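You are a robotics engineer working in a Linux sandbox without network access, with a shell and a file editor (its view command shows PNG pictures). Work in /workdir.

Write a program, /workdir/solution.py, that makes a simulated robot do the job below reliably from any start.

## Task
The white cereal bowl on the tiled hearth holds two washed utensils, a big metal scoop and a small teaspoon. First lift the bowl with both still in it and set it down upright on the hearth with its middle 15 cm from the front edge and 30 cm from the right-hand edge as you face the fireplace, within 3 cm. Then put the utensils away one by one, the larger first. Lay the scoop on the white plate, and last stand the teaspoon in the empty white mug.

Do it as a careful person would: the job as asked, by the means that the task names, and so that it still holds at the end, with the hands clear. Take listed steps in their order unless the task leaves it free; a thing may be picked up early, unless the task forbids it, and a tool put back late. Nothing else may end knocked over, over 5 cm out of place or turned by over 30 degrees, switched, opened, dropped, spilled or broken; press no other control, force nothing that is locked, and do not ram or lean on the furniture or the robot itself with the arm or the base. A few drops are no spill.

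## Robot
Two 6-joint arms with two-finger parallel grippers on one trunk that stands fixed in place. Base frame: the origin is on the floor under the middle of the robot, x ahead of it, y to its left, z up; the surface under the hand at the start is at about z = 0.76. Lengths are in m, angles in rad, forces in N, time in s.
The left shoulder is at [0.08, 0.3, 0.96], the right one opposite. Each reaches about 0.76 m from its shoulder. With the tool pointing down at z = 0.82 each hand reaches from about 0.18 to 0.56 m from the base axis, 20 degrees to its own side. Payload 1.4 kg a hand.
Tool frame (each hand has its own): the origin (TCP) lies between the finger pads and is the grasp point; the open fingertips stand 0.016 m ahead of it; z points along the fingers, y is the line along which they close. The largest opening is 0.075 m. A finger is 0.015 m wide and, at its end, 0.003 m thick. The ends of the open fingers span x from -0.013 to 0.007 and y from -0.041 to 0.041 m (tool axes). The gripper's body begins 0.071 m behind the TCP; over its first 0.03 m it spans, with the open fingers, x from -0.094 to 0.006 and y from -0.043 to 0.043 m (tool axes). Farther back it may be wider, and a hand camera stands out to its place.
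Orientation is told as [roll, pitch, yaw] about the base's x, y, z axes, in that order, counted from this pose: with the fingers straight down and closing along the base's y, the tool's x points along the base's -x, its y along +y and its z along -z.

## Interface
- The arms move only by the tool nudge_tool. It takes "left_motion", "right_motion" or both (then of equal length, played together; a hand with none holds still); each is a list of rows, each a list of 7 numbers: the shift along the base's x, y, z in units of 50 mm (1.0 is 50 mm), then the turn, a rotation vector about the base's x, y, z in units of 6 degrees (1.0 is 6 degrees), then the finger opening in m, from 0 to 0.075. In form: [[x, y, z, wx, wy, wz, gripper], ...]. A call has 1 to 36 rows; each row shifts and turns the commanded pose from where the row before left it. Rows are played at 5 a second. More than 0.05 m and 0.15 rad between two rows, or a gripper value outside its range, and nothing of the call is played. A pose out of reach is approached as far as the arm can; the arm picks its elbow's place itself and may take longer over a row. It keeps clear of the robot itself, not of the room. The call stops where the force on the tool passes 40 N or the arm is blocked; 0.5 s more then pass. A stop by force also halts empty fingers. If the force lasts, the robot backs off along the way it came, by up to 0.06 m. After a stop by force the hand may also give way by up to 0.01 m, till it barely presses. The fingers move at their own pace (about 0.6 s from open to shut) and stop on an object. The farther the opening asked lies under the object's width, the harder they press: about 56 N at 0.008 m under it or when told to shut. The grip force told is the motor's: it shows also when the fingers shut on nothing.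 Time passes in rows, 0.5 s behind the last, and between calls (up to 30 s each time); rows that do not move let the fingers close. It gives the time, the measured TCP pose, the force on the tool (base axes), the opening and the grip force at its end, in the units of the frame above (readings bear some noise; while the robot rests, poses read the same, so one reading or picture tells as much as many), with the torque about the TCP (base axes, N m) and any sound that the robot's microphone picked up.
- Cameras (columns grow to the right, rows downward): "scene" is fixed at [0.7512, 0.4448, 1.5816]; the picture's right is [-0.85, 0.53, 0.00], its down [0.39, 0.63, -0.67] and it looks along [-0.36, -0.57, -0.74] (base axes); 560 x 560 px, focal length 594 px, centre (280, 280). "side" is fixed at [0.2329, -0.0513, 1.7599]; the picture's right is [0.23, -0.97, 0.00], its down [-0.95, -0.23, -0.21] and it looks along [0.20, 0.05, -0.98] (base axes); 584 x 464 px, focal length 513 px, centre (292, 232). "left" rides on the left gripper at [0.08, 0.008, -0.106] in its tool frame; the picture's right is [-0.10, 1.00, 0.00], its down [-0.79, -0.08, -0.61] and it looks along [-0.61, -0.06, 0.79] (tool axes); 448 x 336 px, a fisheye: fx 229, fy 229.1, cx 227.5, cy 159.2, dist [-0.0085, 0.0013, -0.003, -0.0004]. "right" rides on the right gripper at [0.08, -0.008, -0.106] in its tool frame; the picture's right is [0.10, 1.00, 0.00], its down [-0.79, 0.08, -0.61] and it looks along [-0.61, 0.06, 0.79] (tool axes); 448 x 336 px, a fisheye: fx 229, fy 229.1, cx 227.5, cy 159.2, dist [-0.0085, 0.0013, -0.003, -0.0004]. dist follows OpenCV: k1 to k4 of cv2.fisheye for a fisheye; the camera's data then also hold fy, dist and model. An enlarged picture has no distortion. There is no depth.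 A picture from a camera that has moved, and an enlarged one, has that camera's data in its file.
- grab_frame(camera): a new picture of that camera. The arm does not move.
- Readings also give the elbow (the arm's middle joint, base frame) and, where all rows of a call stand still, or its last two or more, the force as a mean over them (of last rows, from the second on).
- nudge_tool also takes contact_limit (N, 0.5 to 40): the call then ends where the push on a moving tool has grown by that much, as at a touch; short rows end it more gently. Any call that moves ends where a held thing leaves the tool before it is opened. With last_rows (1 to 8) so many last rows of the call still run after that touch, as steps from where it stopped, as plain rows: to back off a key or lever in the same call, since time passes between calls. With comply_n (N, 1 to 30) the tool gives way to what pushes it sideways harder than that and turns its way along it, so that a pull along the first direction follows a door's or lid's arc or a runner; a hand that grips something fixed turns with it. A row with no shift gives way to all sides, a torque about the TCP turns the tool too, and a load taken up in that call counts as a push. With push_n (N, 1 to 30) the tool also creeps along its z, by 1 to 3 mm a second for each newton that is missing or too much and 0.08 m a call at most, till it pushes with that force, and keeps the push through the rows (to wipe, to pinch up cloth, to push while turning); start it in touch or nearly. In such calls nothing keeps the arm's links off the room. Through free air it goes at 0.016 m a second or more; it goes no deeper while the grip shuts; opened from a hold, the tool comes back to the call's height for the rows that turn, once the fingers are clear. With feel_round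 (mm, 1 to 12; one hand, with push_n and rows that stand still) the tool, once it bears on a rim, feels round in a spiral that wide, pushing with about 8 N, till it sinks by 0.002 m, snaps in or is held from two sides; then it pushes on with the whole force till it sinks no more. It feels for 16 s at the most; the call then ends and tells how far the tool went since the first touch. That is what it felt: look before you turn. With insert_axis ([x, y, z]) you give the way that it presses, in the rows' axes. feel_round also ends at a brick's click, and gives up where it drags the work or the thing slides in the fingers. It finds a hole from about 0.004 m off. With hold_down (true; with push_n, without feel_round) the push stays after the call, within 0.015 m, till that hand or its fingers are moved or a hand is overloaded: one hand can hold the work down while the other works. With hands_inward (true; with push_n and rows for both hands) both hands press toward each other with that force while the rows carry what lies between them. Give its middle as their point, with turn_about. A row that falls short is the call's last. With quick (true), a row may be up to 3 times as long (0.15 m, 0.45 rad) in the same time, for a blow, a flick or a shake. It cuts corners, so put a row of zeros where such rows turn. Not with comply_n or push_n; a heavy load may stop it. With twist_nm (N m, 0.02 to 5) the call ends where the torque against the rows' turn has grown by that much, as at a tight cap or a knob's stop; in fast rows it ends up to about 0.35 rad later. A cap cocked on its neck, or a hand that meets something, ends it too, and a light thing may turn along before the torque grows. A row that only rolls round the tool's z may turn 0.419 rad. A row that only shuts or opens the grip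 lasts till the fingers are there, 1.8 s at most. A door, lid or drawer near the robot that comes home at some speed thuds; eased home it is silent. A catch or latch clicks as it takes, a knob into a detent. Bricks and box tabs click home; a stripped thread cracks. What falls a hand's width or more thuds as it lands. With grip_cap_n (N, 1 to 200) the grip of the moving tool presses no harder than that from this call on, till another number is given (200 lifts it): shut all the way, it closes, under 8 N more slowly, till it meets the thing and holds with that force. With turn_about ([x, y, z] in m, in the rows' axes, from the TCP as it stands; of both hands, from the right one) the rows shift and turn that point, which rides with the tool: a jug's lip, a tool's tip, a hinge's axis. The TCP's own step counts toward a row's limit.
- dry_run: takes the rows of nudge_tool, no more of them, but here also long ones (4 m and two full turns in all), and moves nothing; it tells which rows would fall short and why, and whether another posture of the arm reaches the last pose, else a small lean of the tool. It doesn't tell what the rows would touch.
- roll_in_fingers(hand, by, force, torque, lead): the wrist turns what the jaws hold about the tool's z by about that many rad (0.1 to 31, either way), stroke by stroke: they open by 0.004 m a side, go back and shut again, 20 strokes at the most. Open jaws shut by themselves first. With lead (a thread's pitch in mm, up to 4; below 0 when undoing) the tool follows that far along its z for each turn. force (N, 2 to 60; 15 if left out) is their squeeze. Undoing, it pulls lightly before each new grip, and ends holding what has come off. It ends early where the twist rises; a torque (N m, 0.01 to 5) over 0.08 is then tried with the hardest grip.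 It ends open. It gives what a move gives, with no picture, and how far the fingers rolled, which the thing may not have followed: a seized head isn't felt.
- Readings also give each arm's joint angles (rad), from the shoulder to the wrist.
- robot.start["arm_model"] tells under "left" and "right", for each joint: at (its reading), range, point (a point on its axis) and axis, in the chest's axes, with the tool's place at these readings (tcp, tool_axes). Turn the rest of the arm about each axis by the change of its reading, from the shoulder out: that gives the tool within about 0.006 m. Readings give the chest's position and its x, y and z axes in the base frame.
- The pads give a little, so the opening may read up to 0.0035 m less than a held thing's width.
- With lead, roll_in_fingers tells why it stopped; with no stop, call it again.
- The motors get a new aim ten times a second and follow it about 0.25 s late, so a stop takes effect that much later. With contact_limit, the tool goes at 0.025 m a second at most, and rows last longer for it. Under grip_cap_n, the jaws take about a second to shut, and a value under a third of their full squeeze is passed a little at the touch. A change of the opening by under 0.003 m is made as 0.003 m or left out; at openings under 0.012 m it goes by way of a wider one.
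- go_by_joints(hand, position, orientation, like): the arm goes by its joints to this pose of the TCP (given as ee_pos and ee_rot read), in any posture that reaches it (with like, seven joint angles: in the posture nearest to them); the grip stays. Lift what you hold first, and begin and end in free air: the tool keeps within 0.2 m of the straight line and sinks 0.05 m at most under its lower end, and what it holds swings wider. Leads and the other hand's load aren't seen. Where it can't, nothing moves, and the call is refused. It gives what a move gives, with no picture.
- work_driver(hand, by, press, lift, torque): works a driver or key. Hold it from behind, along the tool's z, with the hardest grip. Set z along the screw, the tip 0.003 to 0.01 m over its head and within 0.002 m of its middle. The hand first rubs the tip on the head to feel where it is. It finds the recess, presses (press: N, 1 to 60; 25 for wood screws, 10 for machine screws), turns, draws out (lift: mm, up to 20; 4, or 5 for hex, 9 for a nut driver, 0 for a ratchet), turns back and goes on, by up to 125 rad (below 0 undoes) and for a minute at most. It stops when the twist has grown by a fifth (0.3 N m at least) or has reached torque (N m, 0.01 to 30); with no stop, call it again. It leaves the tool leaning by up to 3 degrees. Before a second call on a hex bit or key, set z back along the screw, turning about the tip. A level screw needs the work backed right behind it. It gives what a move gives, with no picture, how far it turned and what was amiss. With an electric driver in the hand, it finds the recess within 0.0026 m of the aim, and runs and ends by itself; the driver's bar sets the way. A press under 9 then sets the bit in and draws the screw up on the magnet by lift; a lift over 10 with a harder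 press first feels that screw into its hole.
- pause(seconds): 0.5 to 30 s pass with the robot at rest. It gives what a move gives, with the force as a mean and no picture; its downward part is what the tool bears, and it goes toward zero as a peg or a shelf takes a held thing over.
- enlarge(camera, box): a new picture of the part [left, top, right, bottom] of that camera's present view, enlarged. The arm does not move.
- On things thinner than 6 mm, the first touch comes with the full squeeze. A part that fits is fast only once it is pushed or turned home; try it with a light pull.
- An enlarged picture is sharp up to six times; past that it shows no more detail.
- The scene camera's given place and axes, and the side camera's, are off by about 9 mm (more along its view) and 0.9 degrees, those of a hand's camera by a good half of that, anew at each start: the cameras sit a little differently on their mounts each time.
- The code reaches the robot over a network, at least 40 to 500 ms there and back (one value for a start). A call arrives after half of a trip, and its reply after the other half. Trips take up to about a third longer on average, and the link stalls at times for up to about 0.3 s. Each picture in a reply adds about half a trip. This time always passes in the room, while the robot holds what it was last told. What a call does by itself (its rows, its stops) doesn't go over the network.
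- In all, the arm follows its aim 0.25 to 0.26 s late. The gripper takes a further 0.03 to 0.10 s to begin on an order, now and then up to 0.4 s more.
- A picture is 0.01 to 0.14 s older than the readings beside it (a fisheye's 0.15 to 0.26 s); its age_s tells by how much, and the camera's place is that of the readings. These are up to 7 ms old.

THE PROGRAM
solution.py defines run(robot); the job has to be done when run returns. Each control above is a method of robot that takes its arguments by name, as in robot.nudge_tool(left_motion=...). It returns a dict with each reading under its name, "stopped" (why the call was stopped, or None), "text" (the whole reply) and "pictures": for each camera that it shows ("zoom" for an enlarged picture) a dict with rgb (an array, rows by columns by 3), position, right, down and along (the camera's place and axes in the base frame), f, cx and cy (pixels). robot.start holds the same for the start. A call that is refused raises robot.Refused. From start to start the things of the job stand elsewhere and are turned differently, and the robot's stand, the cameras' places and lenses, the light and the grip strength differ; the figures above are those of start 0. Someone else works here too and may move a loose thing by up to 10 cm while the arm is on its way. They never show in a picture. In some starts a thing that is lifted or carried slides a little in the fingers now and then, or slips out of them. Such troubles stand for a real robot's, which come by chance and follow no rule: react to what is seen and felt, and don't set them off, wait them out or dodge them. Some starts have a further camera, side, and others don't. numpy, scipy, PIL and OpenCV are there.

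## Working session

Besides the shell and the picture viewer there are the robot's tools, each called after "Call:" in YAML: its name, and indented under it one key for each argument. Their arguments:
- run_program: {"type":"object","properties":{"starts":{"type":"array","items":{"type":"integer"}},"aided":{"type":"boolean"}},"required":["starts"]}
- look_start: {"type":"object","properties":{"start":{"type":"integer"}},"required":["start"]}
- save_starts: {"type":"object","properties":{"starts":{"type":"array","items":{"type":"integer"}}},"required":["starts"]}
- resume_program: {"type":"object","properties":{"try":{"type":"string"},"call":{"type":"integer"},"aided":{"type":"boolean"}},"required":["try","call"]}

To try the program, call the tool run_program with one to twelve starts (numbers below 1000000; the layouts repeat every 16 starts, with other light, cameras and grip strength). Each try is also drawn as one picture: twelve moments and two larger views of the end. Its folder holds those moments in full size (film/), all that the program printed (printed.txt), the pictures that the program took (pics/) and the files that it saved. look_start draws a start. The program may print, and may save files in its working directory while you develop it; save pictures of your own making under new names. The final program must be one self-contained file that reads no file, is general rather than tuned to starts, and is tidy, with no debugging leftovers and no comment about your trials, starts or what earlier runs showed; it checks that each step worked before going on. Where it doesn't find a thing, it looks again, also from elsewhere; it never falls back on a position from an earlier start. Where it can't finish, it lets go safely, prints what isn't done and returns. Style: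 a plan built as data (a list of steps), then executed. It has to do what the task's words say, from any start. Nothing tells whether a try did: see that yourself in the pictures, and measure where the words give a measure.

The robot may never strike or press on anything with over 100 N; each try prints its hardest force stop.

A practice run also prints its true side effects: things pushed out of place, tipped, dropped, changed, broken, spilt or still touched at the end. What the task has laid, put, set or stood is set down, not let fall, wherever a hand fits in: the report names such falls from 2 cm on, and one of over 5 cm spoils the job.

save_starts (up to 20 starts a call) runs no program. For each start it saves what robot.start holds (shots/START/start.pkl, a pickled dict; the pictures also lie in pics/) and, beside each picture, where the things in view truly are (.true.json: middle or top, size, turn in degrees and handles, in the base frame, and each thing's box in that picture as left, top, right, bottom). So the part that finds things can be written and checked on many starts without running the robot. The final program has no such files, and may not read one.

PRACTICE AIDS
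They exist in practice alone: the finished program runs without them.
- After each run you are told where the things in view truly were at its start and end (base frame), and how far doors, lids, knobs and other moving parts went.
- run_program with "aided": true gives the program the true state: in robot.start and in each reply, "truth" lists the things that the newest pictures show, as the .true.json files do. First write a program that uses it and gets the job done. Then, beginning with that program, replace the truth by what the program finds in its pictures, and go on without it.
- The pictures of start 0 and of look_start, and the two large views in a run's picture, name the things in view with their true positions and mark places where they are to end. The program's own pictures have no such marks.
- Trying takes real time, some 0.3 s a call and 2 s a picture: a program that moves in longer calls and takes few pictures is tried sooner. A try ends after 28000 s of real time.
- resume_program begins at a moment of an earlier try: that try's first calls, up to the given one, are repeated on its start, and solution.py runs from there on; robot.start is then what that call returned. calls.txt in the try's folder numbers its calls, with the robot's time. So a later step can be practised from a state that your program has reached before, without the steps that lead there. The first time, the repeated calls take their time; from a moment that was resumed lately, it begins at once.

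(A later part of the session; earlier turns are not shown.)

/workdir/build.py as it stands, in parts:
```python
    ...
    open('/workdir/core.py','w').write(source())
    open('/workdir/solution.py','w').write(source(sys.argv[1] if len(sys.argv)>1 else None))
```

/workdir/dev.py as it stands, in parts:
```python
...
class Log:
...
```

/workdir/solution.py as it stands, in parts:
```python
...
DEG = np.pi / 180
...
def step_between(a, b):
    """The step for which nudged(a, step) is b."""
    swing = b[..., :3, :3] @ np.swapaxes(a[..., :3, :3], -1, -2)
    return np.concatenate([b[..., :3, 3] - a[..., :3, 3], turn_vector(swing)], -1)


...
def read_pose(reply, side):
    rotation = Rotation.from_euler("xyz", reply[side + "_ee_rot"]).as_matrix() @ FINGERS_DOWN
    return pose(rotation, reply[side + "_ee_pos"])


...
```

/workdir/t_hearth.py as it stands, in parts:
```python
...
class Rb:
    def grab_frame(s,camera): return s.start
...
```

```bash
cd /workdir && grep -v "find_standing\|hand view" runs/027_start17/log.txt | cut -c1-170 | sed -n 14,62p; echo; grep -v "find_standing\|hand view" runs/027_start9/log.txt | cut -c1-170 | tail -48
```

```text
[20 t=44] > take_stock
[24 t=44]  #24 find_lying scoop v[12, 13] sc0.62 seen1.50 ag0.71 2nd0.39 (0.696 0.080 0.839 hd-77 dip3 up0.99) ERR(-0 0 -2) yaw1 
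[24 t=44]  #25 find_lying spoon v[12, 13] sc0.34 seen0.76 ag0.69 2nd0.12 (0.663 0.104 0.821 hd-86 dip-6 up-0.99) ERR(-5 -0 -3) yaw4 4s
[24 t=44] > run_errand bowl
[24 t=44]  > choose bowl
[24 t=44]   route left [ 0.392 -0.221  0.845] cost0.70 top0.881 
[24 t=44]   route left [ 0.399 -0.204  0.845] cost0.74 top0.883 
[24 t=44]   route left [ 0.394 -0.215  0.845] cost0.75 top0.884 
[24 t=44]   route left [ 0.399 -0.204  0.845] cost0.70 top0.878 
[24 t=44]   route left [ 0.396 -0.21   0.845] cost0.72 top0.882 
[24 t=44]   route left [ 0.392 -0.221  0.845] cost0.73 top0.883 
[24 t=44]  < choose Way(left cost4.47 grasp[-0.047 -0.05   0.055] place(0.459 -0.236 0.760 hd-59 dip-0 up1.00)) 10s
[24 t=44]  > take bowl Way(left cost4.47 grasp[-0.047 -0.05   0.055] place(0.459 -0.236 0.760 hd-59 dip-0 up1.00))
[24 t=44]   route left [0.595 0.06  0.87 ] cost0.03 top0.980 
[30 t=94]   reach miss [ 0.104 -0.658 -1.168  0.151  0.339  0.152] F [-4.9  2.9  0.5]
[32 t=99]   reach miss [ 0.576 -0.878 -1.264  0.012 -0.158 -0.084] F [-0.8 -0.4  0.2]
[33 t=102]   fingers 0.0 w0.0108
[34 t=107]   play 23 tool [0.617 0.052 0.837] F [-2.2  1.6 -3.2] w0.0108 lag [0.041 0.124]
[34 t=107]  < take Way(left cost4.47 grasp[-0.047 -0.05   0.055] place(0.459 -0.236 0.760 hd-59 dip-0 up1.00)) 0s
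[34 t=107]  > bring bowl left [ 0.392 -0.221  0.815]
[34 t=107]   > look_round bowl left .
[39 t=107]    #36 find_held bowl v[18, 19, 17] sc0.33 seen0.85 ag0.65 2nd0.13 (0.667 0.103 0.790 hd-2 dip-2 up0.99) ERR(-4 -2 -1) 
[39 t=107]   < look_round [] 4s
[39 t=107]   route left [ 0.39  -0.221  0.843] cost0.76 top0.882 
[40 t=117]   STOP stopped in row 11 (left hand): the held thing left the tool; the commanded pose is now the measured one
[41 t=118]   play 36 tool [0.561 0.031 0.916] F [-0.8 -0.6 -0.4] w0.0000 lag [0. 0.]
[41 t=118]   > look_round bowl left .
[41 t=118]   ! TROUBLE in look_round the bowl is out of the fingers
[41 t=118]  ! TROUBLE in bring the bowl is out of the fingers
[41 t=118]  > unburden bowl left
[41 t=118]   > let_go bowl left
[42 t=120]    fingers 0.04 w0.0400
[43 t=123]  > park left
[43 t=123]   route left [0.28 0.55 0.98] cost0.00 top0.980 
[44 t=128] ! TROUBLE in run_errand the bowl is out of the fingers
[44 t=128] > take_stock
[48 t=128]  #54 find_lying scoop v[24, 25] sc0.01 seen1.27 ag0.22 2nd0.07 (0.631 0.109 0.862 hd119 dip-37 up-0.79) ERR(-50 -51 68) yaw-156 5s
[48 t=128]  > search scoop [<<run_path>.View object at 0x7f8e8cd3e680>, <<run_path>.View object at 0x7f8e8cd3e5b0>]
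[48 t=128]   > peer [0.656 0.054 0.837] 0
[48 t=128]    route right [0.602 0.03  0.92 ] cost0.00 top0.979 
[50 t=143]    > park right
[50 t=143]     route right [ 0.28 -0.55  0.98] cost0.00 top0.980 
[53 t=151]   #57 find_lying scoop v[26, 27, 28] sc-0.08 seen1.43 ag0.12 2nd0.06 (0.645 0.117 0.802 hd21 dip19 up-0.87) ERR(-65 -33 30) yaw106 8s
[55 t=151]   #58 find_lying scoop v[26, 29, 30] sc0.22 seen1.38 ag0.39 2nd0.11 (0.693 0.123 0.789 hd-83 dip1 up-0.71) ERR(0 3 9) yaw1 24s
[55 t=151]   > peer [0.691 0.145 0.79 ]
[55 t=151]    route left [0.604 0.189 0.939] cost0.00 top0.977 
[57 t=192]    > park left
[57 t=192]     route left [0.28 0.55 0.98] cost0.00 top0.980 
[60 t=198]   #61 find_lying scoop v[31, 32, 33] sc0.03 seen1.79 ag0.24 2nd0.15 (0.668 0.137 0.824 hd-103 dip-30 up-0.81) ERR(-17 15 32) yaw-18 6s

[83 t=218]    play 5 tool [0.435 0.164 0.802] F [-0.1  1.  -0.2] w0.0207
[83 t=218]    > let_go scoop right
[84 t=220]     fingers 0.045 w0.0447
[85 t=222]  > park right
[85 t=222]   route right [ 0.28 -0.55  0.98] cost0.31 top1.059 
[86 t=229] > take_stock
[90 t=229]  #113 find_lying scoop v[46, 47] sc0.78 seen1.57 ag0.80 2nd0.42 (0.481 0.192 0.788 hd-150 dip-1 up1.00) ERR(1 -1 -4) yaw0 
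[92 t=229]  #114 find_lying spoon v[48, 49] sc0.78 seen1.49 ag0.85 2nd0.49 (0.397 -0.303 0.823 hd-151 dip-6 up0.98) ERR(-2 0 -2) yaw1 4s
[92 t=229] > run_errand spoon
[92 t=229]  > choose spoon
[92 t=229]  < choose Way(right cost1.26 grasp[-0.045  0.     0.003] place(0.391 0.008 0.838 hd-90 dip76 up0.24)) 0s
[92 t=229]  > take spoon Way(right cost1.26 grasp[-0.045  0.     0.003] place(0.391 0.008 0.838 hd-90 dip76 up0.24))
[92 t=229]   route right [ 0.434 -0.28   0.881] cost0.00 top0.981 
[96 t=242]   #119 find_lying spoon v[51, 52, 50] sc0.92 seen1.50 ag0.89 2nd0.39 (0.397 -0.302 0.823 hd-151 dip-6 up0.98) ERR(-2 0 -2) yaw1 
[98 t=248]   reach miss [-1.239 -0.21  -0.305  0.128  0.197 -0.373] F [-1.1  0.3  1.7]
[101 t=254]   reach miss [-0.616 -0.045  0.042  0.147  0.268  0.146] F [-0.6  0.3  2.8]
[102 t=258]   fingers 0.0 w0.0021
[103 t=263]   play 19 tool [ 0.438 -0.281  0.856] F [ 0.9 -0.1  1. ] w0.0021
[103 t=263]  < take Way(right cost1.32 grasp[-0.045  0.     0.003] place(0.391 0.008 0.838 hd-90 dip76 up0.24)) 1s
[103 t=263]  > bring spoon right [0.391 0.016 0.882]
[103 t=263]   > look_round spoon right .
[108 t=263]    #127 find_held spoon v[54, 55, 53] sc0.42 seen0.89 ag0.81 2nd0.20 (0.399 -0.303 0.860 hd-149 dip-8 up-0.01) ERR(-4 0 -2) yaw5 
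[108 t=263]   < look_round [] 6s
[108 t=263]   route right [0.391 0.017 0.987] cost0.20 top1.010 
[109 t=278]   play 27 tool [0.394 0.013 0.991] F [ 1.4 -1.1  2.6] w0.0021
[109 t=278]   > look_round spoon right .
[110 t=278]    place_on_things None
[114 t=278]    #136 find_held spoon v[59, 60, 58] sc0.24 seen0.67 ag0.62 2nd0.16 (0.392 0.001 0.947 hd-88 dip73 up-0.03) ERR(-4 -3 -4) yaw28 
[114 t=278]   < look_round [] 6s
[114 t=278]  ! TROUBLE in bring the teaspoon can't be put down as it is held
[114 t=278]  > unburden spoon right
[114 t=278]   > bring spoon right
[114 t=278]    > look_round spoon right False
[115 t=278]     place_on_things None
[119 t=278]     #145 find_held spoon v[64, 65, 63] sc0.23 seen0.72 ag0.59 2nd0.16 (0.394 0.002 0.946 hd-86 dip73 up-0.09) ERR(-2 -2 -4) yaw30 
[119 t=278]    < look_round [] 6s
[119 t=278]   ! TROUBLE in bring the teaspoon can't be put down as it is held
[120 t=300]   play 23 tool [0.395 0.012 0.876] F [-0.8 -0.2  3.3] w0.0021
[120 t=300]   > let_go spoon right
[121 t=302]    fingers 0.03 w0.0303
[122 t=305]  > park right
[122 t=305]   route right [ 0.28 -0.55  0.98] cost0.27 top1.036 
[123 t=311] ! TROUBLE in run_errand the teaspoon can't be put down as it is held
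[123 t=311] > take_stock
[127 t=311]  #164 find_lying scoop v[70, 71] sc0.79 seen1.57 ag0.81 2nd0.43 (0.481 0.192 0.788 hd-149 dip-2 up1.00) ERR(1 -2 -3) yaw1 
[129 t=311]  #165 find_lying spoon v[72, 73] sc0.32 seen0.82 ag0.64 2nd0.18 (0.389 0.014 0.829 hd-87 dip65 up-0.11) ERR(-6 -7 -2) yaw14 4s
[129 t=311]  #166 find_in_mug spoon v[72, 73] sc0.34 seen0.83 ag0.68 2nd0.20 (0.390 0.017 0.830 hd-90 dip65 up0.08) ERR(-5 -4 -1) yaw11 
[129 t=311] END pics 74 cpu 96.636361069 MB 275
```

View /workdir/runs/027_start17/film.png

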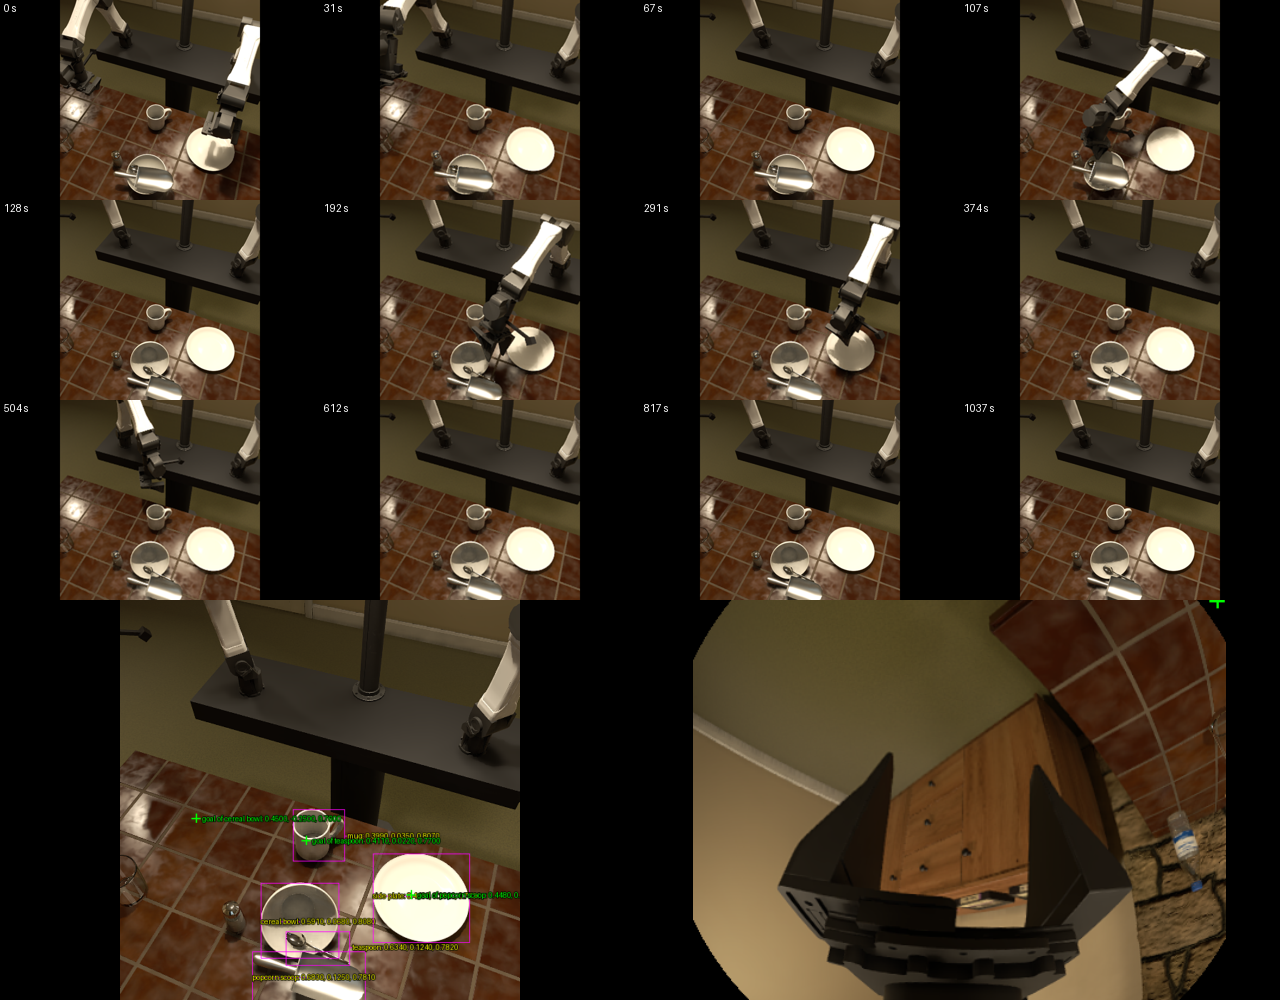

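```bash
cd /workdir && cat > t_mk.py <<'EOF'
from dev import *; from core import *; import sys
L=Log('027_start17')
pl={e['n']:e for e in L.log if e['tag']=='play'}
a0=pl[34]['aims'][-1]; aims=pl[41]['aims']
np.set_printoptions(precision=3,suppress=True,linewidth=200)
print(np.c_[aims[:16,:3,3]])
src=''.join(open(f'src/{f}.py').read() for f in ('a_geom','d_kin'))
src+=f'''
A0=np.array({a0.tolist()}); AIMS=np.array({aims.tolist()})
def run(robot):
    np.set_printoptions(precision=3,suppress=True,linewidth=200)
    aim=A0; f=open('exp.txt','w')
    for part in [list(range(k,k+3)) for k in range(0,36,3)]:
        aims=AIMS[part]
        steps=step_between(np.r_[[aim],aims[:-1]],aims)/np.repeat([0.05,6*DEG],3)
        r=robot.nudge_tool(left_motion=np.c_[steps,np.zeros(len(steps))].tolist()); aim=aims[-1]
        t=[t for t in robot.grab_frame(camera='scene')['truth'] if t['name']=='cereal bowl']
        rd=read_pose(r,'left'); print(part[-1],r['time'],r['stopped'],rd[:3,3],r['left_width'],r['left_gripper_force'],t and t[0]['centre'],file=f)
        if r['stopped']: print(r['text'],file=f); break
'''
open('solution.py','w').write(src)
EOF
OMP_NUM_THREADS=1 python t_mk.py; grep -l "left the tool" runs/*/log.txt runs/*/printed.txt; sed -n '/^BOWL_PROFILE/,+3p' src/*.py
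```

```text
[[ 0.636  0.027  0.878]
 [ 0.636  0.027  0.885]
 [ 0.637  0.027  0.896]
 [ 0.627  0.028  0.904]
 [ 0.616  0.029  0.912]
 [ 0.604  0.029  0.919]
 [ 0.592  0.028  0.924]
 [ 0.58   0.025  0.924]
 [ 0.568  0.021  0.924]
 [ 0.556  0.014  0.924]
 [ 0.545  0.006  0.924]
 [ 0.535 -0.003  0.924]
 [ 0.525 -0.013  0.924]
 [ 0.516 -0.024  0.924]
 [ 0.508 -0.034  0.924]
 [ 0.5   -0.045  0.925]]
runs/010_start17/log.txt
runs/010_start18/log.txt
runs/014_start4/log.txt
runs/023_start6/log.txt
runs/026_start7/log.txt
runs/027_start17/log.txt
runs/011_start17/printed.txt
BOWL_PROFILE = [(0, 0.007), (0.033, 0.007), (0.045, 0.015), (0.056, 0.026), (0.064, 0.04), (0.07, 0.054),
                (0.073, 0.066)]
PLATE_PROFILE = [(0, 0.007), (0.064, 0.007), (0.08, 0.012), (0.098, 0.018)]
MUG_PROFILE = [(0, 0.006), (0.037, 0.006), (0.0375, 0.093)]
```

Call:
resume_program:
  try: "027_start17"
  call: 39
  aided: true

```text
start 17: the program ran to its end; ended at 114 s after 6 calls; force stops 0; side effects: cereal bowl was let fall 3 cm into its place; picture: runs/028_start17/film.png
truly, at the start (base frame, m): cereal bowl middle [0.66, 0.088, 0.794], turned -90.0 degrees; hearth front strip top [0.445, 0.4, 0.76], turned -90.0 degrees; popcorn scoop middle [0.683, 0.085, 0.841], turned -79.0 degrees; side plate middle [0.448, 0.282, 0.77], turned 81.0 degrees; teaspoon middle [0.66, 0.087, 0.824], turned -90.0 degrees; mug middle [0.399, 0.035, 0.807], turned 134.0 degrees; tumbler middle [0.66, -0.3, 0.806], turned -90.0 degrees; salt shaker middle [0.64, -0.052, 0.804], turned -90.0 degrees; popcorn bowl middle [0.765, 0.537, 0.825], turned -90.0 degrees
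truly, at the end (base frame, m): cereal bowl middle [0.576, 0.027, 0.807], turned -81.0 degrees; hearth front strip top [0.445, 0.4, 0.76], turned -90.0 degrees; popcorn scoop middle [0.669, 0.12, 0.781], turned -55.0 degrees; side plate middle [0.448, 0.282, 0.77], turned 81.0 degrees; teaspoon middle [0.595, 0.023, 0.833], turned -78.0 degrees; mug middle [0.399, 0.035, 0.807], turned 134.0 degrees; salt shaker middle [0.64, -0.054, 0.804], turned -89.0 degrees; tumbler middle [0.66, -0.3, 0.806], turned -90.0 degrees; orange can ring pull middle [0.914, 0.281, 0.888], turned to -0.0 degrees (shut 0.0, open 100.0); orange drink can middle [0.911, 0.282, 0.825], turned -108.0 degrees
truly, parts that move: orange can ring pull turns from 0 (shut) to 100 (open) degrees: -0 at the start, -0 to -0 on the way, -0 at the end
```

```bash
cd /workdir && cat runs/028_start17/exp.txt | cut -c1-200; cat src/c_shapes.py
```

```text
2 110.3 None [0.614 0.031 0.847] 0.0108 47.7 [0.663, 0.084, 0.829]
5 112.1 None [0.581 0.035 0.872] 0.0108 47.0 [0.636, 0.083, 0.853]
8 113.9 stopped in row 3 (left hand): the held thing left the tool; the commanded pose is now the measured one [0.57  0.021 0.925] 0.0 42.2 [0.592, 0.035, 0.808]
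time: 113.9
left_ee_pos: [0.5704, 0.0215, 0.925]
left_ee_rot: [0.58, -0.74, -1.351]
left_contact_force: [-0.4, -0.2, 0.5]
left_torque: [-0.05, -0.01, 0.07]
left_width: 0.0
left_gripper_force: 42.2
left_joint angles: [0.529, 0.618, 0.0, 1.484, 0.138, 1.531, -0.572]
left_elbow: [0.2091, 0.213, 1.1751]
right_ee_pos: [0.2755, -0.5623, 0.9759]
right_ee_rot: [0.044, -0.271, -0.948]
right_contact_force: [0.8, -1.0, -1.2]
right_torque: [0.01, -0.03, -0.02]
right_width: 0.075
right_gripper_force: 0.0
right_joint angles: [-0.904, 0.171, 0.0, 1.642, 1.054, 1.538, 0.042]
right_elbow: [0.1, -0.3509, 1.2199]
left joints allow a turn about the tool's z of: [1.396, -2.618]
chest position: [0.0001, 0.0001, 0.96]
chest axes: [[1.0, 0.0, 0.0], [0.0, 1.0, 0.0], [0.0, 0.0, 1.0]]
stopped in row 3 (left hand): the held thing left the tool; the commanded pose is now the measured one

# ----------------------------------------------------------------------------- shapes of the things

def resampled(corners, spacing):
    """Evenly spaced points on a polyline."""
    corners = np.asarray(corners, float)
    run = np.r_[0, np.cumsum(np.linalg.norm(np.diff(corners, axis=0), axis=1))]
    stops = np.linspace(0, run[-1], max(2, int(run[-1] / spacing) + 1))
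    return np.stack([np.interp(stops, run, column) for column in corners.T], -1)


def revolved(profile):
    """Points on the surface that a profile (radius, height) sweeps about z."""
    rings = [r * heading(np.linspace(0, 2 * np.pi, int(r * 3000) + 2)) + h * UP
             for r, h in resampled(profile, 0.002)]
    return np.concatenate(rings)


def table_values(table, cells):
    """Entries of a 3-d table at the nearest cells; 1 outside it."""
    flat = cells.reshape(-1, 3).T
    return ndimage.map_coordinates(table, flat, order=0, cval=1.0).reshape(cells.shape[:-1])


def ring(radius, height):
    return radius * heading(np.linspace(0, 2 * np.pi, 90)) + height * UP


def strand(line, radii=0.0, facing=(0, 0, 0), outward=0.0, least=-0.05):
    """Pieces of an outline: a sharp edge along a line, or both sides of a row of balls with these radii.

    A piece shows only on the side it faces (in the thing's axes, plus outward from its z axis), by at least least.
    Columns: middle (3), direction (3), radius, its growth, side, facing (3), least, length.
    """
    radii = np.broadcast_to(radii, len(line))
    run = np.r_[0, np.cumsum(np.linalg.norm(np.diff(np.c_[line, radii], axis=0), axis=1))]
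    rows = resampled(np.c_[line, radii], min(0.003, run[-1] / 12))
    middles, steps = (rows[1:] + rows[:-1]) / 2, np.diff(rows, axis=0)
    lengths = np.linalg.norm(steps[:, :3], axis=1)
    faces = np.add(facing, outward * unit(middles[:, :3] * [1, 1, 0]))
    return np.concatenate([np.c_[middles[:, :3], unit(steps[:, :3]), middles[:, 3], steps[:, 3] / lengths,
                                 0 * lengths + side, faces, 0 * lengths + least, np.linalg.norm(steps, axis=1)]
                           for side in ((1, -1) if radii.any() else (1,))])


def lathe(profile, axis=UP):
    """Outline of a surface of revolution, given as (radius, place along the axis)."""
    radius, along = ndimage.gaussian_filter1d(resampled(profile, 0.002), 2, axis=0, mode="nearest").T
    slope = np.gradient(radius, along)
    pieces = strand(along[:, None] * axis, radius)
    slope = np.interp(pieces[:, :3] @ axis, along, slope)
    pieces[:, :3] += (pieces[:, 6] * slope)[:, None] * axis
    pieces[:, 6], pieces[:, 7] = pieces[:, 6] * np.hypot(1, slope), slope / np.hypot(1, slope)
    return pieces


class Shape:
    """A surface in its own frame, with its outline, a table of distances to it and a coarse cover of balls."""

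    CELL, RANGE = 0.002, 0.07

    def __init__(self, surface, outline, thickness, spacing):
        self.surface, self.outline = surface, np.concatenate(outline)
        self.length = self.outline[:, -1].sum()
        self.middle = (surface.min(0) + surface.max(0)) / 2
        self.reach = np.linalg.norm(surface - self.middle, axis=1).max()
        self.low = surface.min(0) - self.RANGE
        empty = np.ones(((surface.max(0) + self.RANGE - self.low) / self.CELL).astype(int) + 2, bool)
        empty[tuple(np.rint((surface - self.low) / self.CELL).astype(int).T)] = False
        self.table = (ndimage.distance_transform_edt(empty) * self.CELL - thickness / 2).astype(np.float32)
        _, picks = np.unique(np.floor(surface / spacing), axis=0, return_index=True)
        self.balls = np.c_[surface[picks], np.full(len(picks), thickness / 2)]

    def distance(self, at, points):
        return table_values(self.table, ((points - at[:3, 3]) @ at[:3, :3] - self.low) / self.CELL)

    def contour(self, eyes, every):
        """Points, directions and seen lengths of the outline's pieces, from eyes in the thing's frame."""
        pieces = np.split(self.outline[::every], [3, 6, 7, 8, 9, 12, 13], 1)
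        middle, way, radius, growth, side, facing, least, length = pieces
        far = np.linalg.norm(middle - eyes[:, None], axis=-1, keepdims=True)
        sight = (middle - eyes[:, None]) / far
        cosine = np.sum(sight * way, -1, keepdims=True)
        sine = np.sqrt(np.maximum(1 - cosine ** 2, 1e-6))
        lengthwise = (way - cosine * sight) / sine
        back = -radius / far
        along = (-growth - back * cosine) / sine
        rest = 1 - back ** 2 - along ** 2
        normal = back * sight + along * lengthwise + side * np.sqrt(np.abs(rest)) * np.cross(sight, lengthwise)
        shows = (rest > 0) & (np.sum(facing * np.where(radius > 0, normal, -sight), -1, keepdims=True) > least)
        return middle + radius * normal, np.cross(sight, normal), (every * length * sine * shows)[..., 0]


# Crockery: the origin is under the middle, the profile runs through the middle of the wall.
BOWL_PROFILE = [(0, 0.007), (0.033, 0.007), (0.045, 0.015), (0.056, 0.026), (0.064, 0.04), (0.07, 0.054),
                (0.073, 0.066)]
PLATE_PROFILE = [(0, 0.007), (0.064, 0.007), (0.08, 0.012), (0.098, 0.018)]
MUG_PROFILE = [(0, 0.006), (0.037, 0.006), (0.0375, 0.093)]
GLASS_PROFILE = [(0, 0.002), (0.034, 0.002), (0.039, 0.091)]
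SHAKER_PROFILE = [(0, 0.002), (0.019, 0.002), (0.016, 0.055), (0.014, 0.08), (0, 0.086)]
MUG_HANDLE = [(0.038, 0, 0.078), (0.058, 0, 0.081), (0.071, 0, 0.067), (0.071, 0, 0.046), (0.057, 0, 0.029),
              (0.038, 0, 0.024)]

# Scoop: the origin is where the handle meets the back plate, x runs along the handle, z to the open side.
SCOOP_SECTIONS = np.array(  # x, half width, height of the edge, height of the keel
    [(0, 0.0353, 0.012, -0.018), (-0.03, 0.0372, 0.015, -0.016), (-0.06, 0.0375, 0.0163, -0.0145),
     (-0.08, 0.0372, 0.0155, -0.013), (-0.1, 0.0353, 0.012, -0.012), (-0.113, 0.032, 0.007, -0.010),
     (-0.123, 0.0245, 0.002, -0.008), (-0.13, 0.013, -0.003, -0.007), (-0.133, 0, -0.006, -0.006)])
SCOOP_HANDLE = np.array([(0, 0.008), (0.018, 0.007), (0.04, 0.008), (0.06, 0.0095), (0.074, 0.0097),
                         (0.082, 0.0075), (0.087, 0)])  # x, radius

# Teaspoon: the origin is its middle, x runs toward the hollow's tip, z to the hollow's open side.
SPOON_SECTIONS = np.array(  # x, half width, height
    [(-0.07, 0.001, 0.003), (-0.066, 0.0042, 0.003), (-0.055, 0.0042, 0.0025), (-0.03, 0.0031, 0.004),
     (0, 0.0021, 0.0058), (0.016, 0.0015, 0.005), (0.025, 0.003, 0.0026), (0.033, 0.011, 0.0015),
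     (0.044, 0.0143, 0.0005), (0.056, 0.0121, 0.0006), (0.0665, 0.007, 0.0008), (0.07, 0, 0.0015)])


def scoop_surface():
    arc = np.linspace(0, np.pi, 60)
    parts = [revolved(SCOOP_HANDLE[:, ::-1])[:, [2, 0, 1]]]
    for x, width, edge, keel in resampled(SCOOP_SECTIONS, 0.002):
        parts.append(np.c_[0 * arc + x, width * np.cos(arc), edge + (keel - edge) * np.sin(arc) ** 0.8])
    back = parts[1]
    return np.concatenate(parts + [back[0] * UP + (back - back[0] * UP) * k for k in np.linspace(0, 1, 16)])


def spoon_surface():
    across = np.linspace(-1, 1, 15)
    return np.concatenate([np.c_[0 * across + x, width * across,
                                 height - max(0, width - 0.005) * 0.7 * (1 - across ** 2)]
                           for x, width, height in resampled(SPOON_SECTIONS, 0.002)])


def scoop_outline():
    x, width, edge, keel = SCOOP_SECTIONS.T
    arc = np.linspace(0, np.pi, 30)
    back = np.c_[0 * arc, width[0] * np.cos(arc), edge[0] + (keel - edge)[0] * np.sin(arc) ** 0.8]
    return [strand(np.c_[x, side * width, edge], facing=(0, side, 1), least=-1) for side in (1, -1)] + [
        strand(back[[0, -1]]), strand(back, facing=(1, 0, -1), least=-0.65),
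        strand(np.c_[x, 0 * x, keel + width][:4], width[:4], -UP), lathe(SCOOP_HANDLE[:, ::-1], np.eye(3)[0])]


def spoon_outline():
    x, width, height = SPOON_SECTIONS[6:].T
    keel = height - np.maximum(width - 0.005, 0) * 0.7 + 0.001
    return [strand(SPOON_SECTIONS * [1, side, 1]) for side in (1, -1)] + [
        strand(np.c_[x, 0 * x, keel], 0.001, -UP, least=0.85)]


SHAPES = {
    "bowl": Shape(np.r_[revolved(BOWL_PROFILE), revolved([(0.032, 0.002), (0.032, 0.007)])],
                  [strand(ring(*BOWL_PROFILE[-1]), 0.002, UP, least=-0.1), lathe(np.add(BOWL_PROFILE[2:], (0.002, -0.001)))],
                  0.004, 0.022),
    "plate": Shape(revolved(PLATE_PROFILE), [strand(ring(*PLATE_PROFILE[-1]), 0.002, outward=1)], 0.004, 0.03),
    "mug": Shape(np.concatenate([revolved(MUG_PROFILE)] + [resampled(MUG_HANDLE, 0.002) + (0, y, 0)
                                                           for y in (-0.005, 0, 0.005)]),
                 [strand(ring(0.038, 0.094), 0.002), lathe([(0.0383, 0.005), (0.04, 0.093)]),
                  strand(ring(0.0373, 0.002), outward=1), strand(np.array(MUG_HANDLE), 0.0065)], 0.005, 0.02),
    "glass": Shape(revolved(GLASS_PROFILE), [strand(ring(*GLASS_PROFILE[-1])), strand(ring(*GLASS_PROFILE[1])),
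                                             lathe(GLASS_PROFILE[1:])], 0.004, 0.02),
    "shaker": Shape(revolved(SHAKER_PROFILE),
                    [lathe([(0.0178, 0.004), (0.0162, 0.051)]), strand(ring(0.0178, 0.004), outward=1),
                     strand(ring(0.016, 0.068), outward=1), strand(ring(0.0158, 0.08))], 0.004, 0.012),
    "scoop": Shape(scoop_surface(), scoop_outline(), 0.002, 0.014),
    "spoon": Shape(spoon_surface(), spoon_outline(), 0.002, 0.008),
}
```

```bash
cd /workdir && sed -i 's/^def run(robot):/AIMS[:,2,3]=np.minimum(AIMS[:,2,3],0.885)\ndef run(robot):/; s/for k in range(0,36,3)\]/for k in range(0,27,3)]/' solution.py && grep -A12 "left the tool" runs/010_start17/log.txt runs/010_start18/log.txt runs/026_start7/log.txt -B5 | cut -c1-160 | grep -v "hand view" | head -60
```

```text
runs/010_start17/log.txt-[30 t=57] miss [-1.363 -0.296 -0.465 -3.317  0.096 -2.196]
runs/010_start17/log.txt-[31 t=60] width 0.0151 pulled [-0.601  0.314 -1.3   -6.137  3.412  3.403] [0.667 0.098 0.794] -99.0 1
runs/010_start17/log.txt-[32 t=64] lift miss [  3.444  -3.642  16.986 -17.642 -30.42    0.556] 0.0151 [0.66  0.101 0.801] -99.0 2
runs/010_start17/log.txt-[35 t=64]   placed True jump [-2.037 -0.891 -3.085  4.525  8.667 -4.449]
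runs/010_start17/log.txt-[35 t=64] lifted bowl [0.661 0.101 0.801] -99.0 2 [0.687 0.09  0.847] -84.0 22 [0.661 0.099 0.832] -100.0 7
runs/010_start17/log.txt:[36 t=69] STOP stopped in row 13 (left hand): the held thing left the tool; the commanded pose is now the measured one
runs/010_start17/log.txt-[36 t=69] carried miss [ -98.299 -235.302  -93.355   62.377   75.555 -616.085] 0.0
runs/010_start17/log.txt-[39 t=69]   placed True jump [ 0.656  0.606  3.164  1.828 -7.337  2.431]
runs/010_start17/log.txt-[39 t=69] over bowl [0.518 0.124 0.794] -90.0 0 [0.65  0.028 0.781] -127.0 0 [0.614 0.102 0.768] -104.0 176
runs/010_start17/log.txt-[39 t=69] LOST
runs/010_start17/log.txt-[44 t=69]   placed True jump [-0.071 -0.093  0.053  0.296 -0.113  0.033]
runs/010_start17/log.txt-[44 t=69] lost [0.518 0.124 0.794] -90.0 0 [0.65  0.028 0.781] -127.0 0 [0.614 0.102 0.768] -104.0 176
--
runs/010_start18/log.txt-[77 t=124] WAY spoon right 1.63 [ 0.132 -0.113 -0.985] [-0.053  0.     0.   ] [ 0.505  0.382  2.156  0.542  1.734 -1.935]
runs/010_start18/log.txt-[81 t=131]   placed True jump [ -0.281   0.575   6.105   8.196 -15.266 -11.006]
runs/010_start18/log.txt-[81 t=131] before spoon [ 0.451 -0.245  0.794] -47.0 0 [0.469 0.249 0.788] -41.0 6 [ 0.428 -0.231  0.807] -40.0 34
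runs/010_start18/log.txt-[85 t=139] miss [ 1.562  0.593  0.62   3.282 -5.507 -1.375]
runs/010_start18/log.txt-[86 t=148] width 0.0047 pulled [-0.207 -0.685 -0.886  2.04   3.712  0.729] [ 0.43  -0.231  0.806] -42.0 34
runs/010_start18/log.txt:[87 t=151] STOP stopped in row 10 (right hand): the held thing left the tool; the commanded pose is now the measured one
runs/010_start18/log.txt-[87 t=151] lift miss [  3.897   1.258  14.613   5.762 -12.135  -3.945] 0.0016 [ 0.42  -0.224  0.815] -43.0 91
runs/010_start18/log.txt-[90 t=151]   placed True jump [-0.303  0.826 -0.835  0.191 -0.442  3.46 ]
runs/010_start18/log.txt-[90 t=151] lifted spoon [ 0.451 -0.246  0.794] -45.0 0 [0.469 0.249 0.788] -41.0 6 [ 0.42  -0.224  0.815] -43.0 91
runs/010_start18/log.txt-[90 t=151] carried miss [  -4.447  149.818  157.17  1565.04   482.144 -891.822] 0.0016
runs/010_start18/log.txt-[95 t=151]   placed True jump [-0.202  0.157  0.109 -0.853 -0.474 -0.973]
runs/010_start18/log.txt-[95 t=151] over spoon [ 0.451 -0.246  0.794] -45.0 0 [0.469 0.249 0.788] -41.0 6 [ 0.42  -0.224  0.815] -43.0 91
runs/010_start18/log.txt-[95 t=151] LOST
runs/010_start18/log.txt-[100 t=151]   placed True jump [ 0.141 -0.14  -0.167  0.382 -0.609  1.058]
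runs/010_start18/log.txt-[100 t=151] lost [ 0.451 -0.246  0.794] -45.0 0 [0.469 0.249 0.788] -41.0 6 [ 0.42  -0.224  0.815] -43.0 91
--
runs/026_start7/log.txt-[88 t=225]  fingers 0.04 w0.0398
runs/026_start7/log.txt-[90 t=228] > park left
runs/026_start7/log.txt-[90 t=228] route right [ 0.608 -0.099  0.875] cost0.00 top0.875 
runs/026_start7/log.txt-[93 t=235] reach miss [ 0.203  0.526  1.133  0.042 -0.016  0.171] F [-10.5  -2.5   1. ]
runs/026_start7/log.txt-[95 t=239] reach miss [-0.481  0.655  0.633  0.048 -0.142 -0.006] F [-5.3 -1.2  1.3]
runs/026_start7/log.txt:[96 t=242] STOP stopped in row 6 (right hand): the held thing left the tool; the commanded pose is now the measured one
runs/026_start7/log.txt-[96 t=242] fingers 0.0 w0.0090
runs/026_start7/log.txt-[97 t=249] play 27 tool [ 0.629 -0.074  0.865] F [-11.   -2.5  -4.3] w0.0074 lag [0.029 0.117]
runs/026_start7/log.txt-[99 t=252] play 9 tool [ 0.634 -0.073  0.866] F [ 2.6 -0.2 -4. ] w0.0074 lag [0.027 0.123]
runs/026_start7/log.txt-[100 t=255] play 10 tool [ 0.622 -0.076  0.837] F [-8.5 -1.8 -4.1] w0.0074 lag [0.025 0.113]
runs/026_start7/log.txt-[101 t=256] play 5 tool [ 0.623 -0.076  0.837] F [-7.6 -1.9 -3.2] w0.0074 lag [0.025 0.111]
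runs/026_start7/log.txt-[102 t=258] play 5 tool [ 0.623 -0.077  0.837] F [ 8.6  1.9 -3.3] w0.0074 lag [0.024 0.108]
runs/026_start7/log.txt-[102 t=258] reach miss [ 0.996  0.905  5.567  0.195 -0.049  0.118] F [ 8.6  1.9 -3.3]
runs/026_start7/log.txt-[103 t=261] play 9 tool [ 0.62  -0.077  0.834] F [ 7.6  0.7 -1.1] w0.0070 lag [0.005 0.032]
runs/026_start7/log.txt-[103 t=261] > let_go bowl right
runs/026_start7/log.txt-[104 t=263]  fingers 0.04 w0.0398
runs/026_start7/log.txt-[106 t=266] > park left
runs/026_start7/log.txt-[106 t=266] route right [ 0.614 -0.077  0.868] cost0.07 top0.910 
```

Call:
resume_program:
  try: "027_start17"
  call: 39
  aided: true

```text
start 17: the program ran to its end; ended at 117 s after 8 calls; force stops 0; side effects: none; picture: runs/029_start17/film.png
truly, at the start (base frame, m): cereal bowl middle [0.66, 0.088, 0.794], turned -90.0 degrees; hearth front strip top [0.445, 0.4, 0.76], turned -90.0 degrees; popcorn scoop middle [0.683, 0.085, 0.841], turned -79.0 degrees; side plate middle [0.448, 0.282, 0.77], turned 81.0 degrees; teaspoon middle [0.66, 0.087, 0.824], turned -90.0 degrees; mug middle [0.399, 0.035, 0.807], turned 134.0 degrees; tumbler middle [0.66, -0.3, 0.806], turned -90.0 degrees; salt shaker middle [0.64, -0.052, 0.804], turned -90.0 degrees; popcorn bowl middle [0.765, 0.537, 0.825], turned -90.0 degrees
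truly, at the end (base frame, m): cereal bowl middle [0.572, 0.047, 0.794], turned -104.0 degrees; hearth front strip top [0.445, 0.4, 0.76], turned -90.0 degrees; popcorn scoop middle [0.603, 0.051, 0.84], turned -50.0 degrees; side plate middle [0.448, 0.282, 0.77], turned 81.0 degrees; teaspoon middle [0.571, 0.046, 0.824], turned -105.0 degrees; mug middle [0.399, 0.035, 0.807], turned 134.0 degrees; salt shaker middle [0.64, -0.052, 0.804], turned -90.0 degrees; tumbler middle [0.66, -0.3, 0.806], turned -90.0 degrees
truly, parts that move: orange can ring pull turns from 0 (shut) to 100 (open) degrees: -0 at the start, -0 to -0 on the way, -0 at the end
```

```bash
cd /workdir && head -10 runs/029_start17/exp.txt | cut -c1-200
```

```text
2 110.3 None [0.616 0.03  0.844] 0.0108 47.7 [0.665, 0.083, 0.827]
5 112.1 None [0.581 0.036 0.838] 0.0108 47.0 [0.635, 0.084, 0.819]
8 113.8 None [0.546 0.033 0.84 ] 0.0108 47.5 [0.606, 0.075, 0.82]
11 116.3 stopped in row 3 (left hand): the held thing left the tool; the commanded pose is now the measured one [ 0.536 -0.001  0.879] 0.0 41.4 [0.572, 0.047, 0.794]
time: 116.3
left_ee_pos: [0.5357, -0.0012, 0.8792]
left_ee_rot: [0.55, -0.726, -1.452]
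left_contact_force: [-0.3, 0.4, -1.2]
left_torque: [0.03, -0.01, -0.04]
left_width: 0.0
```

```bash
cd /workdir && cat dev.py t_choose.py; sed -i 's/,0.885)/,0.897)/; s/\[list(range(k,k+3)) for k in range(0,27,3)\]/[list(range(27))]/' solution.py
```

```text
import pickle, json, glob, numpy as np, cv2, os
def shot(s): return pickle.load(open(f'/workdir/shots/{s}/start.pkl','rb'))
def truth(s):
    T={}
    for f in glob.glob(f'/workdir/shots/{s}/pics/000_*.true.json'):
        for t in json.load(open(f))['things']: T[t['name']]=t
    return T
def hearth_true(T):
    t=T['hearth front strip']; a=np.radians(t['yaw']+90)
    u=np.array([np.cos(a),np.sin(a)]); v=np.array([-u[1],u[0]])
    o=np.array(t['top'][:2])-0.145*u-0.95*v
    return o,a
def loadpic(path):
    path=path[:-4] if path.endswith('.png') else path
    d=json.load(open(path+'.json'))
    for k in ('position','right','down','along','dist'):
        if k in d: d[k]=np.array(d[k])
    d['rgb']=cv2.imread(path+'.png')[...,::-1].copy()
    return d
def proj(p,X):
    c=(X-p['position'])@np.array([p['right'],p['down'],p['along']]).T
    if 'dist' in p:
        r=np.hypot(c[...,0],c[...,1])+1e-12; th=np.arctan2(r,c[...,2]); k=p['dist']
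        td=th*(1+k[0]*th**2+k[1]*th**4+k[2]*th**6+k[3]*th**8)
        return np.stack([p['cx']+p['f']*td*c[...,0]/r,p['cy']+p['fy']*td*c[...,1]/r],-1)
    z=np.maximum(c[...,2],1e-3)
    return np.stack([p['cx']+p['f']*c[...,0]/z,p['cy']+p['f']*c[...,1]/z],-1)

def true_tiles(s):
    import core as C
    o,a=hearth_true(truth(s)); H=C.pose(C.turn(a*C.UP),[o[0],o[1],0.76]); return H@C.pose(np.eye(3),[0.1125,0.1055,0])
def loc_fixed(pic,G):
    import core as C
    v=C.View(pic); g=C.guess_tiles(v,np.array([0.55,0,0.76]))
    P,n,I=C.fit_to_tiles(v,g,v.told,(0.02,0.03))
    rel=C.inverse(G)@g; a=np.round(np.arctan2(rel[1,0],rel[0,0])/(np.pi/2))*np.pi/2
    T=G@C.pose(C.turn(a*C.UP),np.round(rel[:3,3]/C.TILE)*C.TILE)
    v.pose=T@C.inverse(g)@P; return v
def loc_hand(pic,G):
    import core as C
    v=C.View(pic); piv=v.place+0.13*v.told[:3,2]
    c=[C.fit_to_tiles(v,G,p,(0.015,0.05)) for p in C.search_tiles(v,G,v.told,piv,8.4*C.DEG)]
    P,n,I=max(c,key=lambda x:x[1]*(np.linalg.norm(x[0][:3,3]-v.told[:3,3])<0.05)); v.pose=P; v.n=n; return v
def zoom_of(z,v):
    import core as C
    w=C.View(z); w.pose=v.pose@C.inverse(v.told)@w.told; return w
def upright(v,X,half,size=600):
    """virtual upright camera aimed at X"""
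    import core as C
    z=C.unit(X-v.place); x=C.unit(np.cross(z,C.UP)); y=np.cross(z,x)
    f=size/2*np.linalg.norm(X-v.place)/half
    pic=dict(rgb=np.zeros((size,size,3)),right=x,down=y,along=z,position=v.place,f=f,cx=size/2,cy=size/2)
    w=C.View(pic); g=np.stack(np.meshgrid(np.arange(size),np.arange(size)),-1).astype(float)
    px=v.pixels(w.place+w.rays(g)); pic['rgb']=C.lookup(v.rgb,px)*v.inside(px,0)[...,None]
    return C.View(pic)
def bgr(v,g=0.7): return np.clip(255*(v.rgb[...,::-1]/255.)**g,0,255).astype(np.uint8).copy()
def dots(im,v,X,col=(0,255,0),r=1):
    for p in v.pixels(np.asarray(X).reshape(-1,3)):
        if np.all(np.abs(p)<5000): cv2.circle(im,(int(round(p[0]*8)),int(round(p[1]*8))),int(r*8),col,-1,cv2.LINE_AA,3)
def ticks(im,step=50):
    for x in range(0,im.shape[1],step):
        for y in range(0,im.shape[0],step):
            cv2.drawMarker(im,(x,y),(255,255,0),0,5,1)
            if x==0: cv2.putText(im,str(y),(3,y+4),0,0.35,(255,255,0),1)
            if y==0: cv2.putText(im,str(x),(x-8,12),0,0.35,(255,255,0),1)
def revive(d):
    import core as C
    pic=dict(rgb=d['rgb'],right=d['pose'][:3,0],down=d['pose'][:3,1],along=d['pose'][:3,2],position=d['pose'][:3,3],f=d['focal'][0],fy=d['focal'][1],cx=d['centre'][0]+0.5,cy=d['centre'][1]+0.5)
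    if d['fisheye'] is not None: pic.update(model='fisheye',dist=d['fisheye'])
    v=C.View(pic); v.hidden=d['hidden'].astype(np.float32); v.camera=d['camera']; v.placed=d.get('placed'); return v
def runlog(name):
    return pickle.load(open(glob.glob(f'/workdir/runs/{name}*/log.pkl')[0],'rb'))
class Log:
    def __init__(s,name):
        s.dir=f'/workdir/runs/{name}'; d=pickle.load(open(s.dir+'/log.pkl','rb')); s.log=d['log']; s.raw=d['views']; s.cache={}
    def view(s,i):
        if i not in s.cache:
            d=dict(s.raw[i]); d['rgb']=cv2.imdecode(d['rgb'],1); h,w=d['rgb'].shape[:2]; d['hidden']=np.unpackbits(d['hidden'])[:h*w].reshape(h,w); s.cache[i]=revive(d); s.cache[i].tiles=next(e['tiles'] for e in s.log if e['tag']=='hearth')
        return s.cache[i]
    def views(s,e): return [s.view(i) for i in (s.log[e] if isinstance(e,int) else e)['views']]
"""t_choose.py RUN [nth]: redo a logged choice of a way for the bowl"""
from dev import *; from core import *; import sys,time
np.set_printoptions(precision=3,suppress=True,linewidth=200)
def worker(L,e,run):
    class R: start=shot(int(run.split('start')[1])%16); Refused=KeyError
    w=Worker(R); w.room.things=dict(e['things']); w.room.hearth=e['hearth']; w.room.clutter=np.float32(e['clutter'])
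    for s,a in w.arms.items(): vars(a).update(e['arms'][s])
    return w
if __name__=='__main__':
  for run in sys.argv[1:]:
    L=Log(run); e=next(e for e in L.log if e['tag']=='choose'); w=worker(L,e,run)
    if 'shaker' not in w.room.things:
        W=next(x['W'] for x in L.log if x.get('W') is not None); c=carry(W,np.array([e['truth']['salt shaker']['centre']]))[0]; w.room.things['shaker']=pose(np.eye(3),np.r_[c[:2],0.76])
    t=time.time(); arms=w.arms.values(); ol=outlook(arms,w.room); print(run,'outlook',ol.round(1))
    for way in all_ways(arms,w.room,BOWL,(bowl_at_goal(w.room)[0],ol),each=True)[:6]:
        start=w.room.things['bowl']@way.grasp; ends=shifted(np.array([start,way.place@way.grasp]),BOWL.rise*UP); load=w.load_of(BOWL,start)
        p,c=w.route(way.arm,*ends,load); k=np.argmin(np.abs(bowl_at_goal(w.room)[0]-way.place).sum((1,2)))
        print(' ',way.arm.side,f'cost{way.cost:.1f} (outlook {ol[k]:.1f}) route{c:.1f} top{p[:,2,3].max()-start[2,3]:.3f} spin{SPINS[k]/DEG:.0f} sag',sizes(way.arm.sag(start,load)),sizes(way.arm.sag(ends[1],load)),'margins',way.arm.margin(ends),'z',start[:3,2],way.grasp[:3,3])
```

Call:
resume_program:
  try: "027_start17"
  call: 39
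  aided: true

```text
start 17: the program ran to its end; ended at 113 s after 2 calls; force stops 0; side effects: cereal bowl was let fall 3 cm into its place; picture: runs/030_start17/film.png
truly, at the start (base frame, m): cereal bowl middle [0.66, 0.088, 0.794], turned -90.0 degrees; hearth front strip top [0.445, 0.4, 0.76], turned -90.0 degrees; popcorn scoop middle [0.683, 0.085, 0.841], turned -79.0 degrees; side plate middle [0.448, 0.282, 0.77], turned 81.0 degrees; teaspoon middle [0.66, 0.087, 0.824], turned -90.0 degrees; mug middle [0.399, 0.035, 0.807], turned 134.0 degrees; tumbler middle [0.66, -0.3, 0.806], turned -90.0 degrees; salt shaker middle [0.64, -0.052, 0.804], turned -90.0 degrees; popcorn bowl middle [0.765, 0.537, 0.825], turned -90.0 degrees
truly, at the end (base frame, m): cereal bowl middle [0.569, 0.057, 0.794], turned -107.0 degrees; hearth front strip top [0.445, 0.4, 0.76], turned -90.0 degrees; popcorn scoop middle [0.598, 0.051, 0.841], turned -102.0 degrees; side plate middle [0.448, 0.282, 0.77], turned 81.0 degrees; teaspoon middle [0.569, 0.056, 0.825], turned -106.0 degrees; mug middle [0.399, 0.035, 0.807], turned 134.0 degrees; salt shaker middle [0.64, -0.052, 0.804], turned -90.0 degrees; tumbler middle [0.66, -0.3, 0.806], turned -90.0 degrees
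truly, parts that move: orange can ring pull turns from 0 (shut) to 100 (open) degrees: -0 at the start, -0 to -0 on the way, -0 at the end
```

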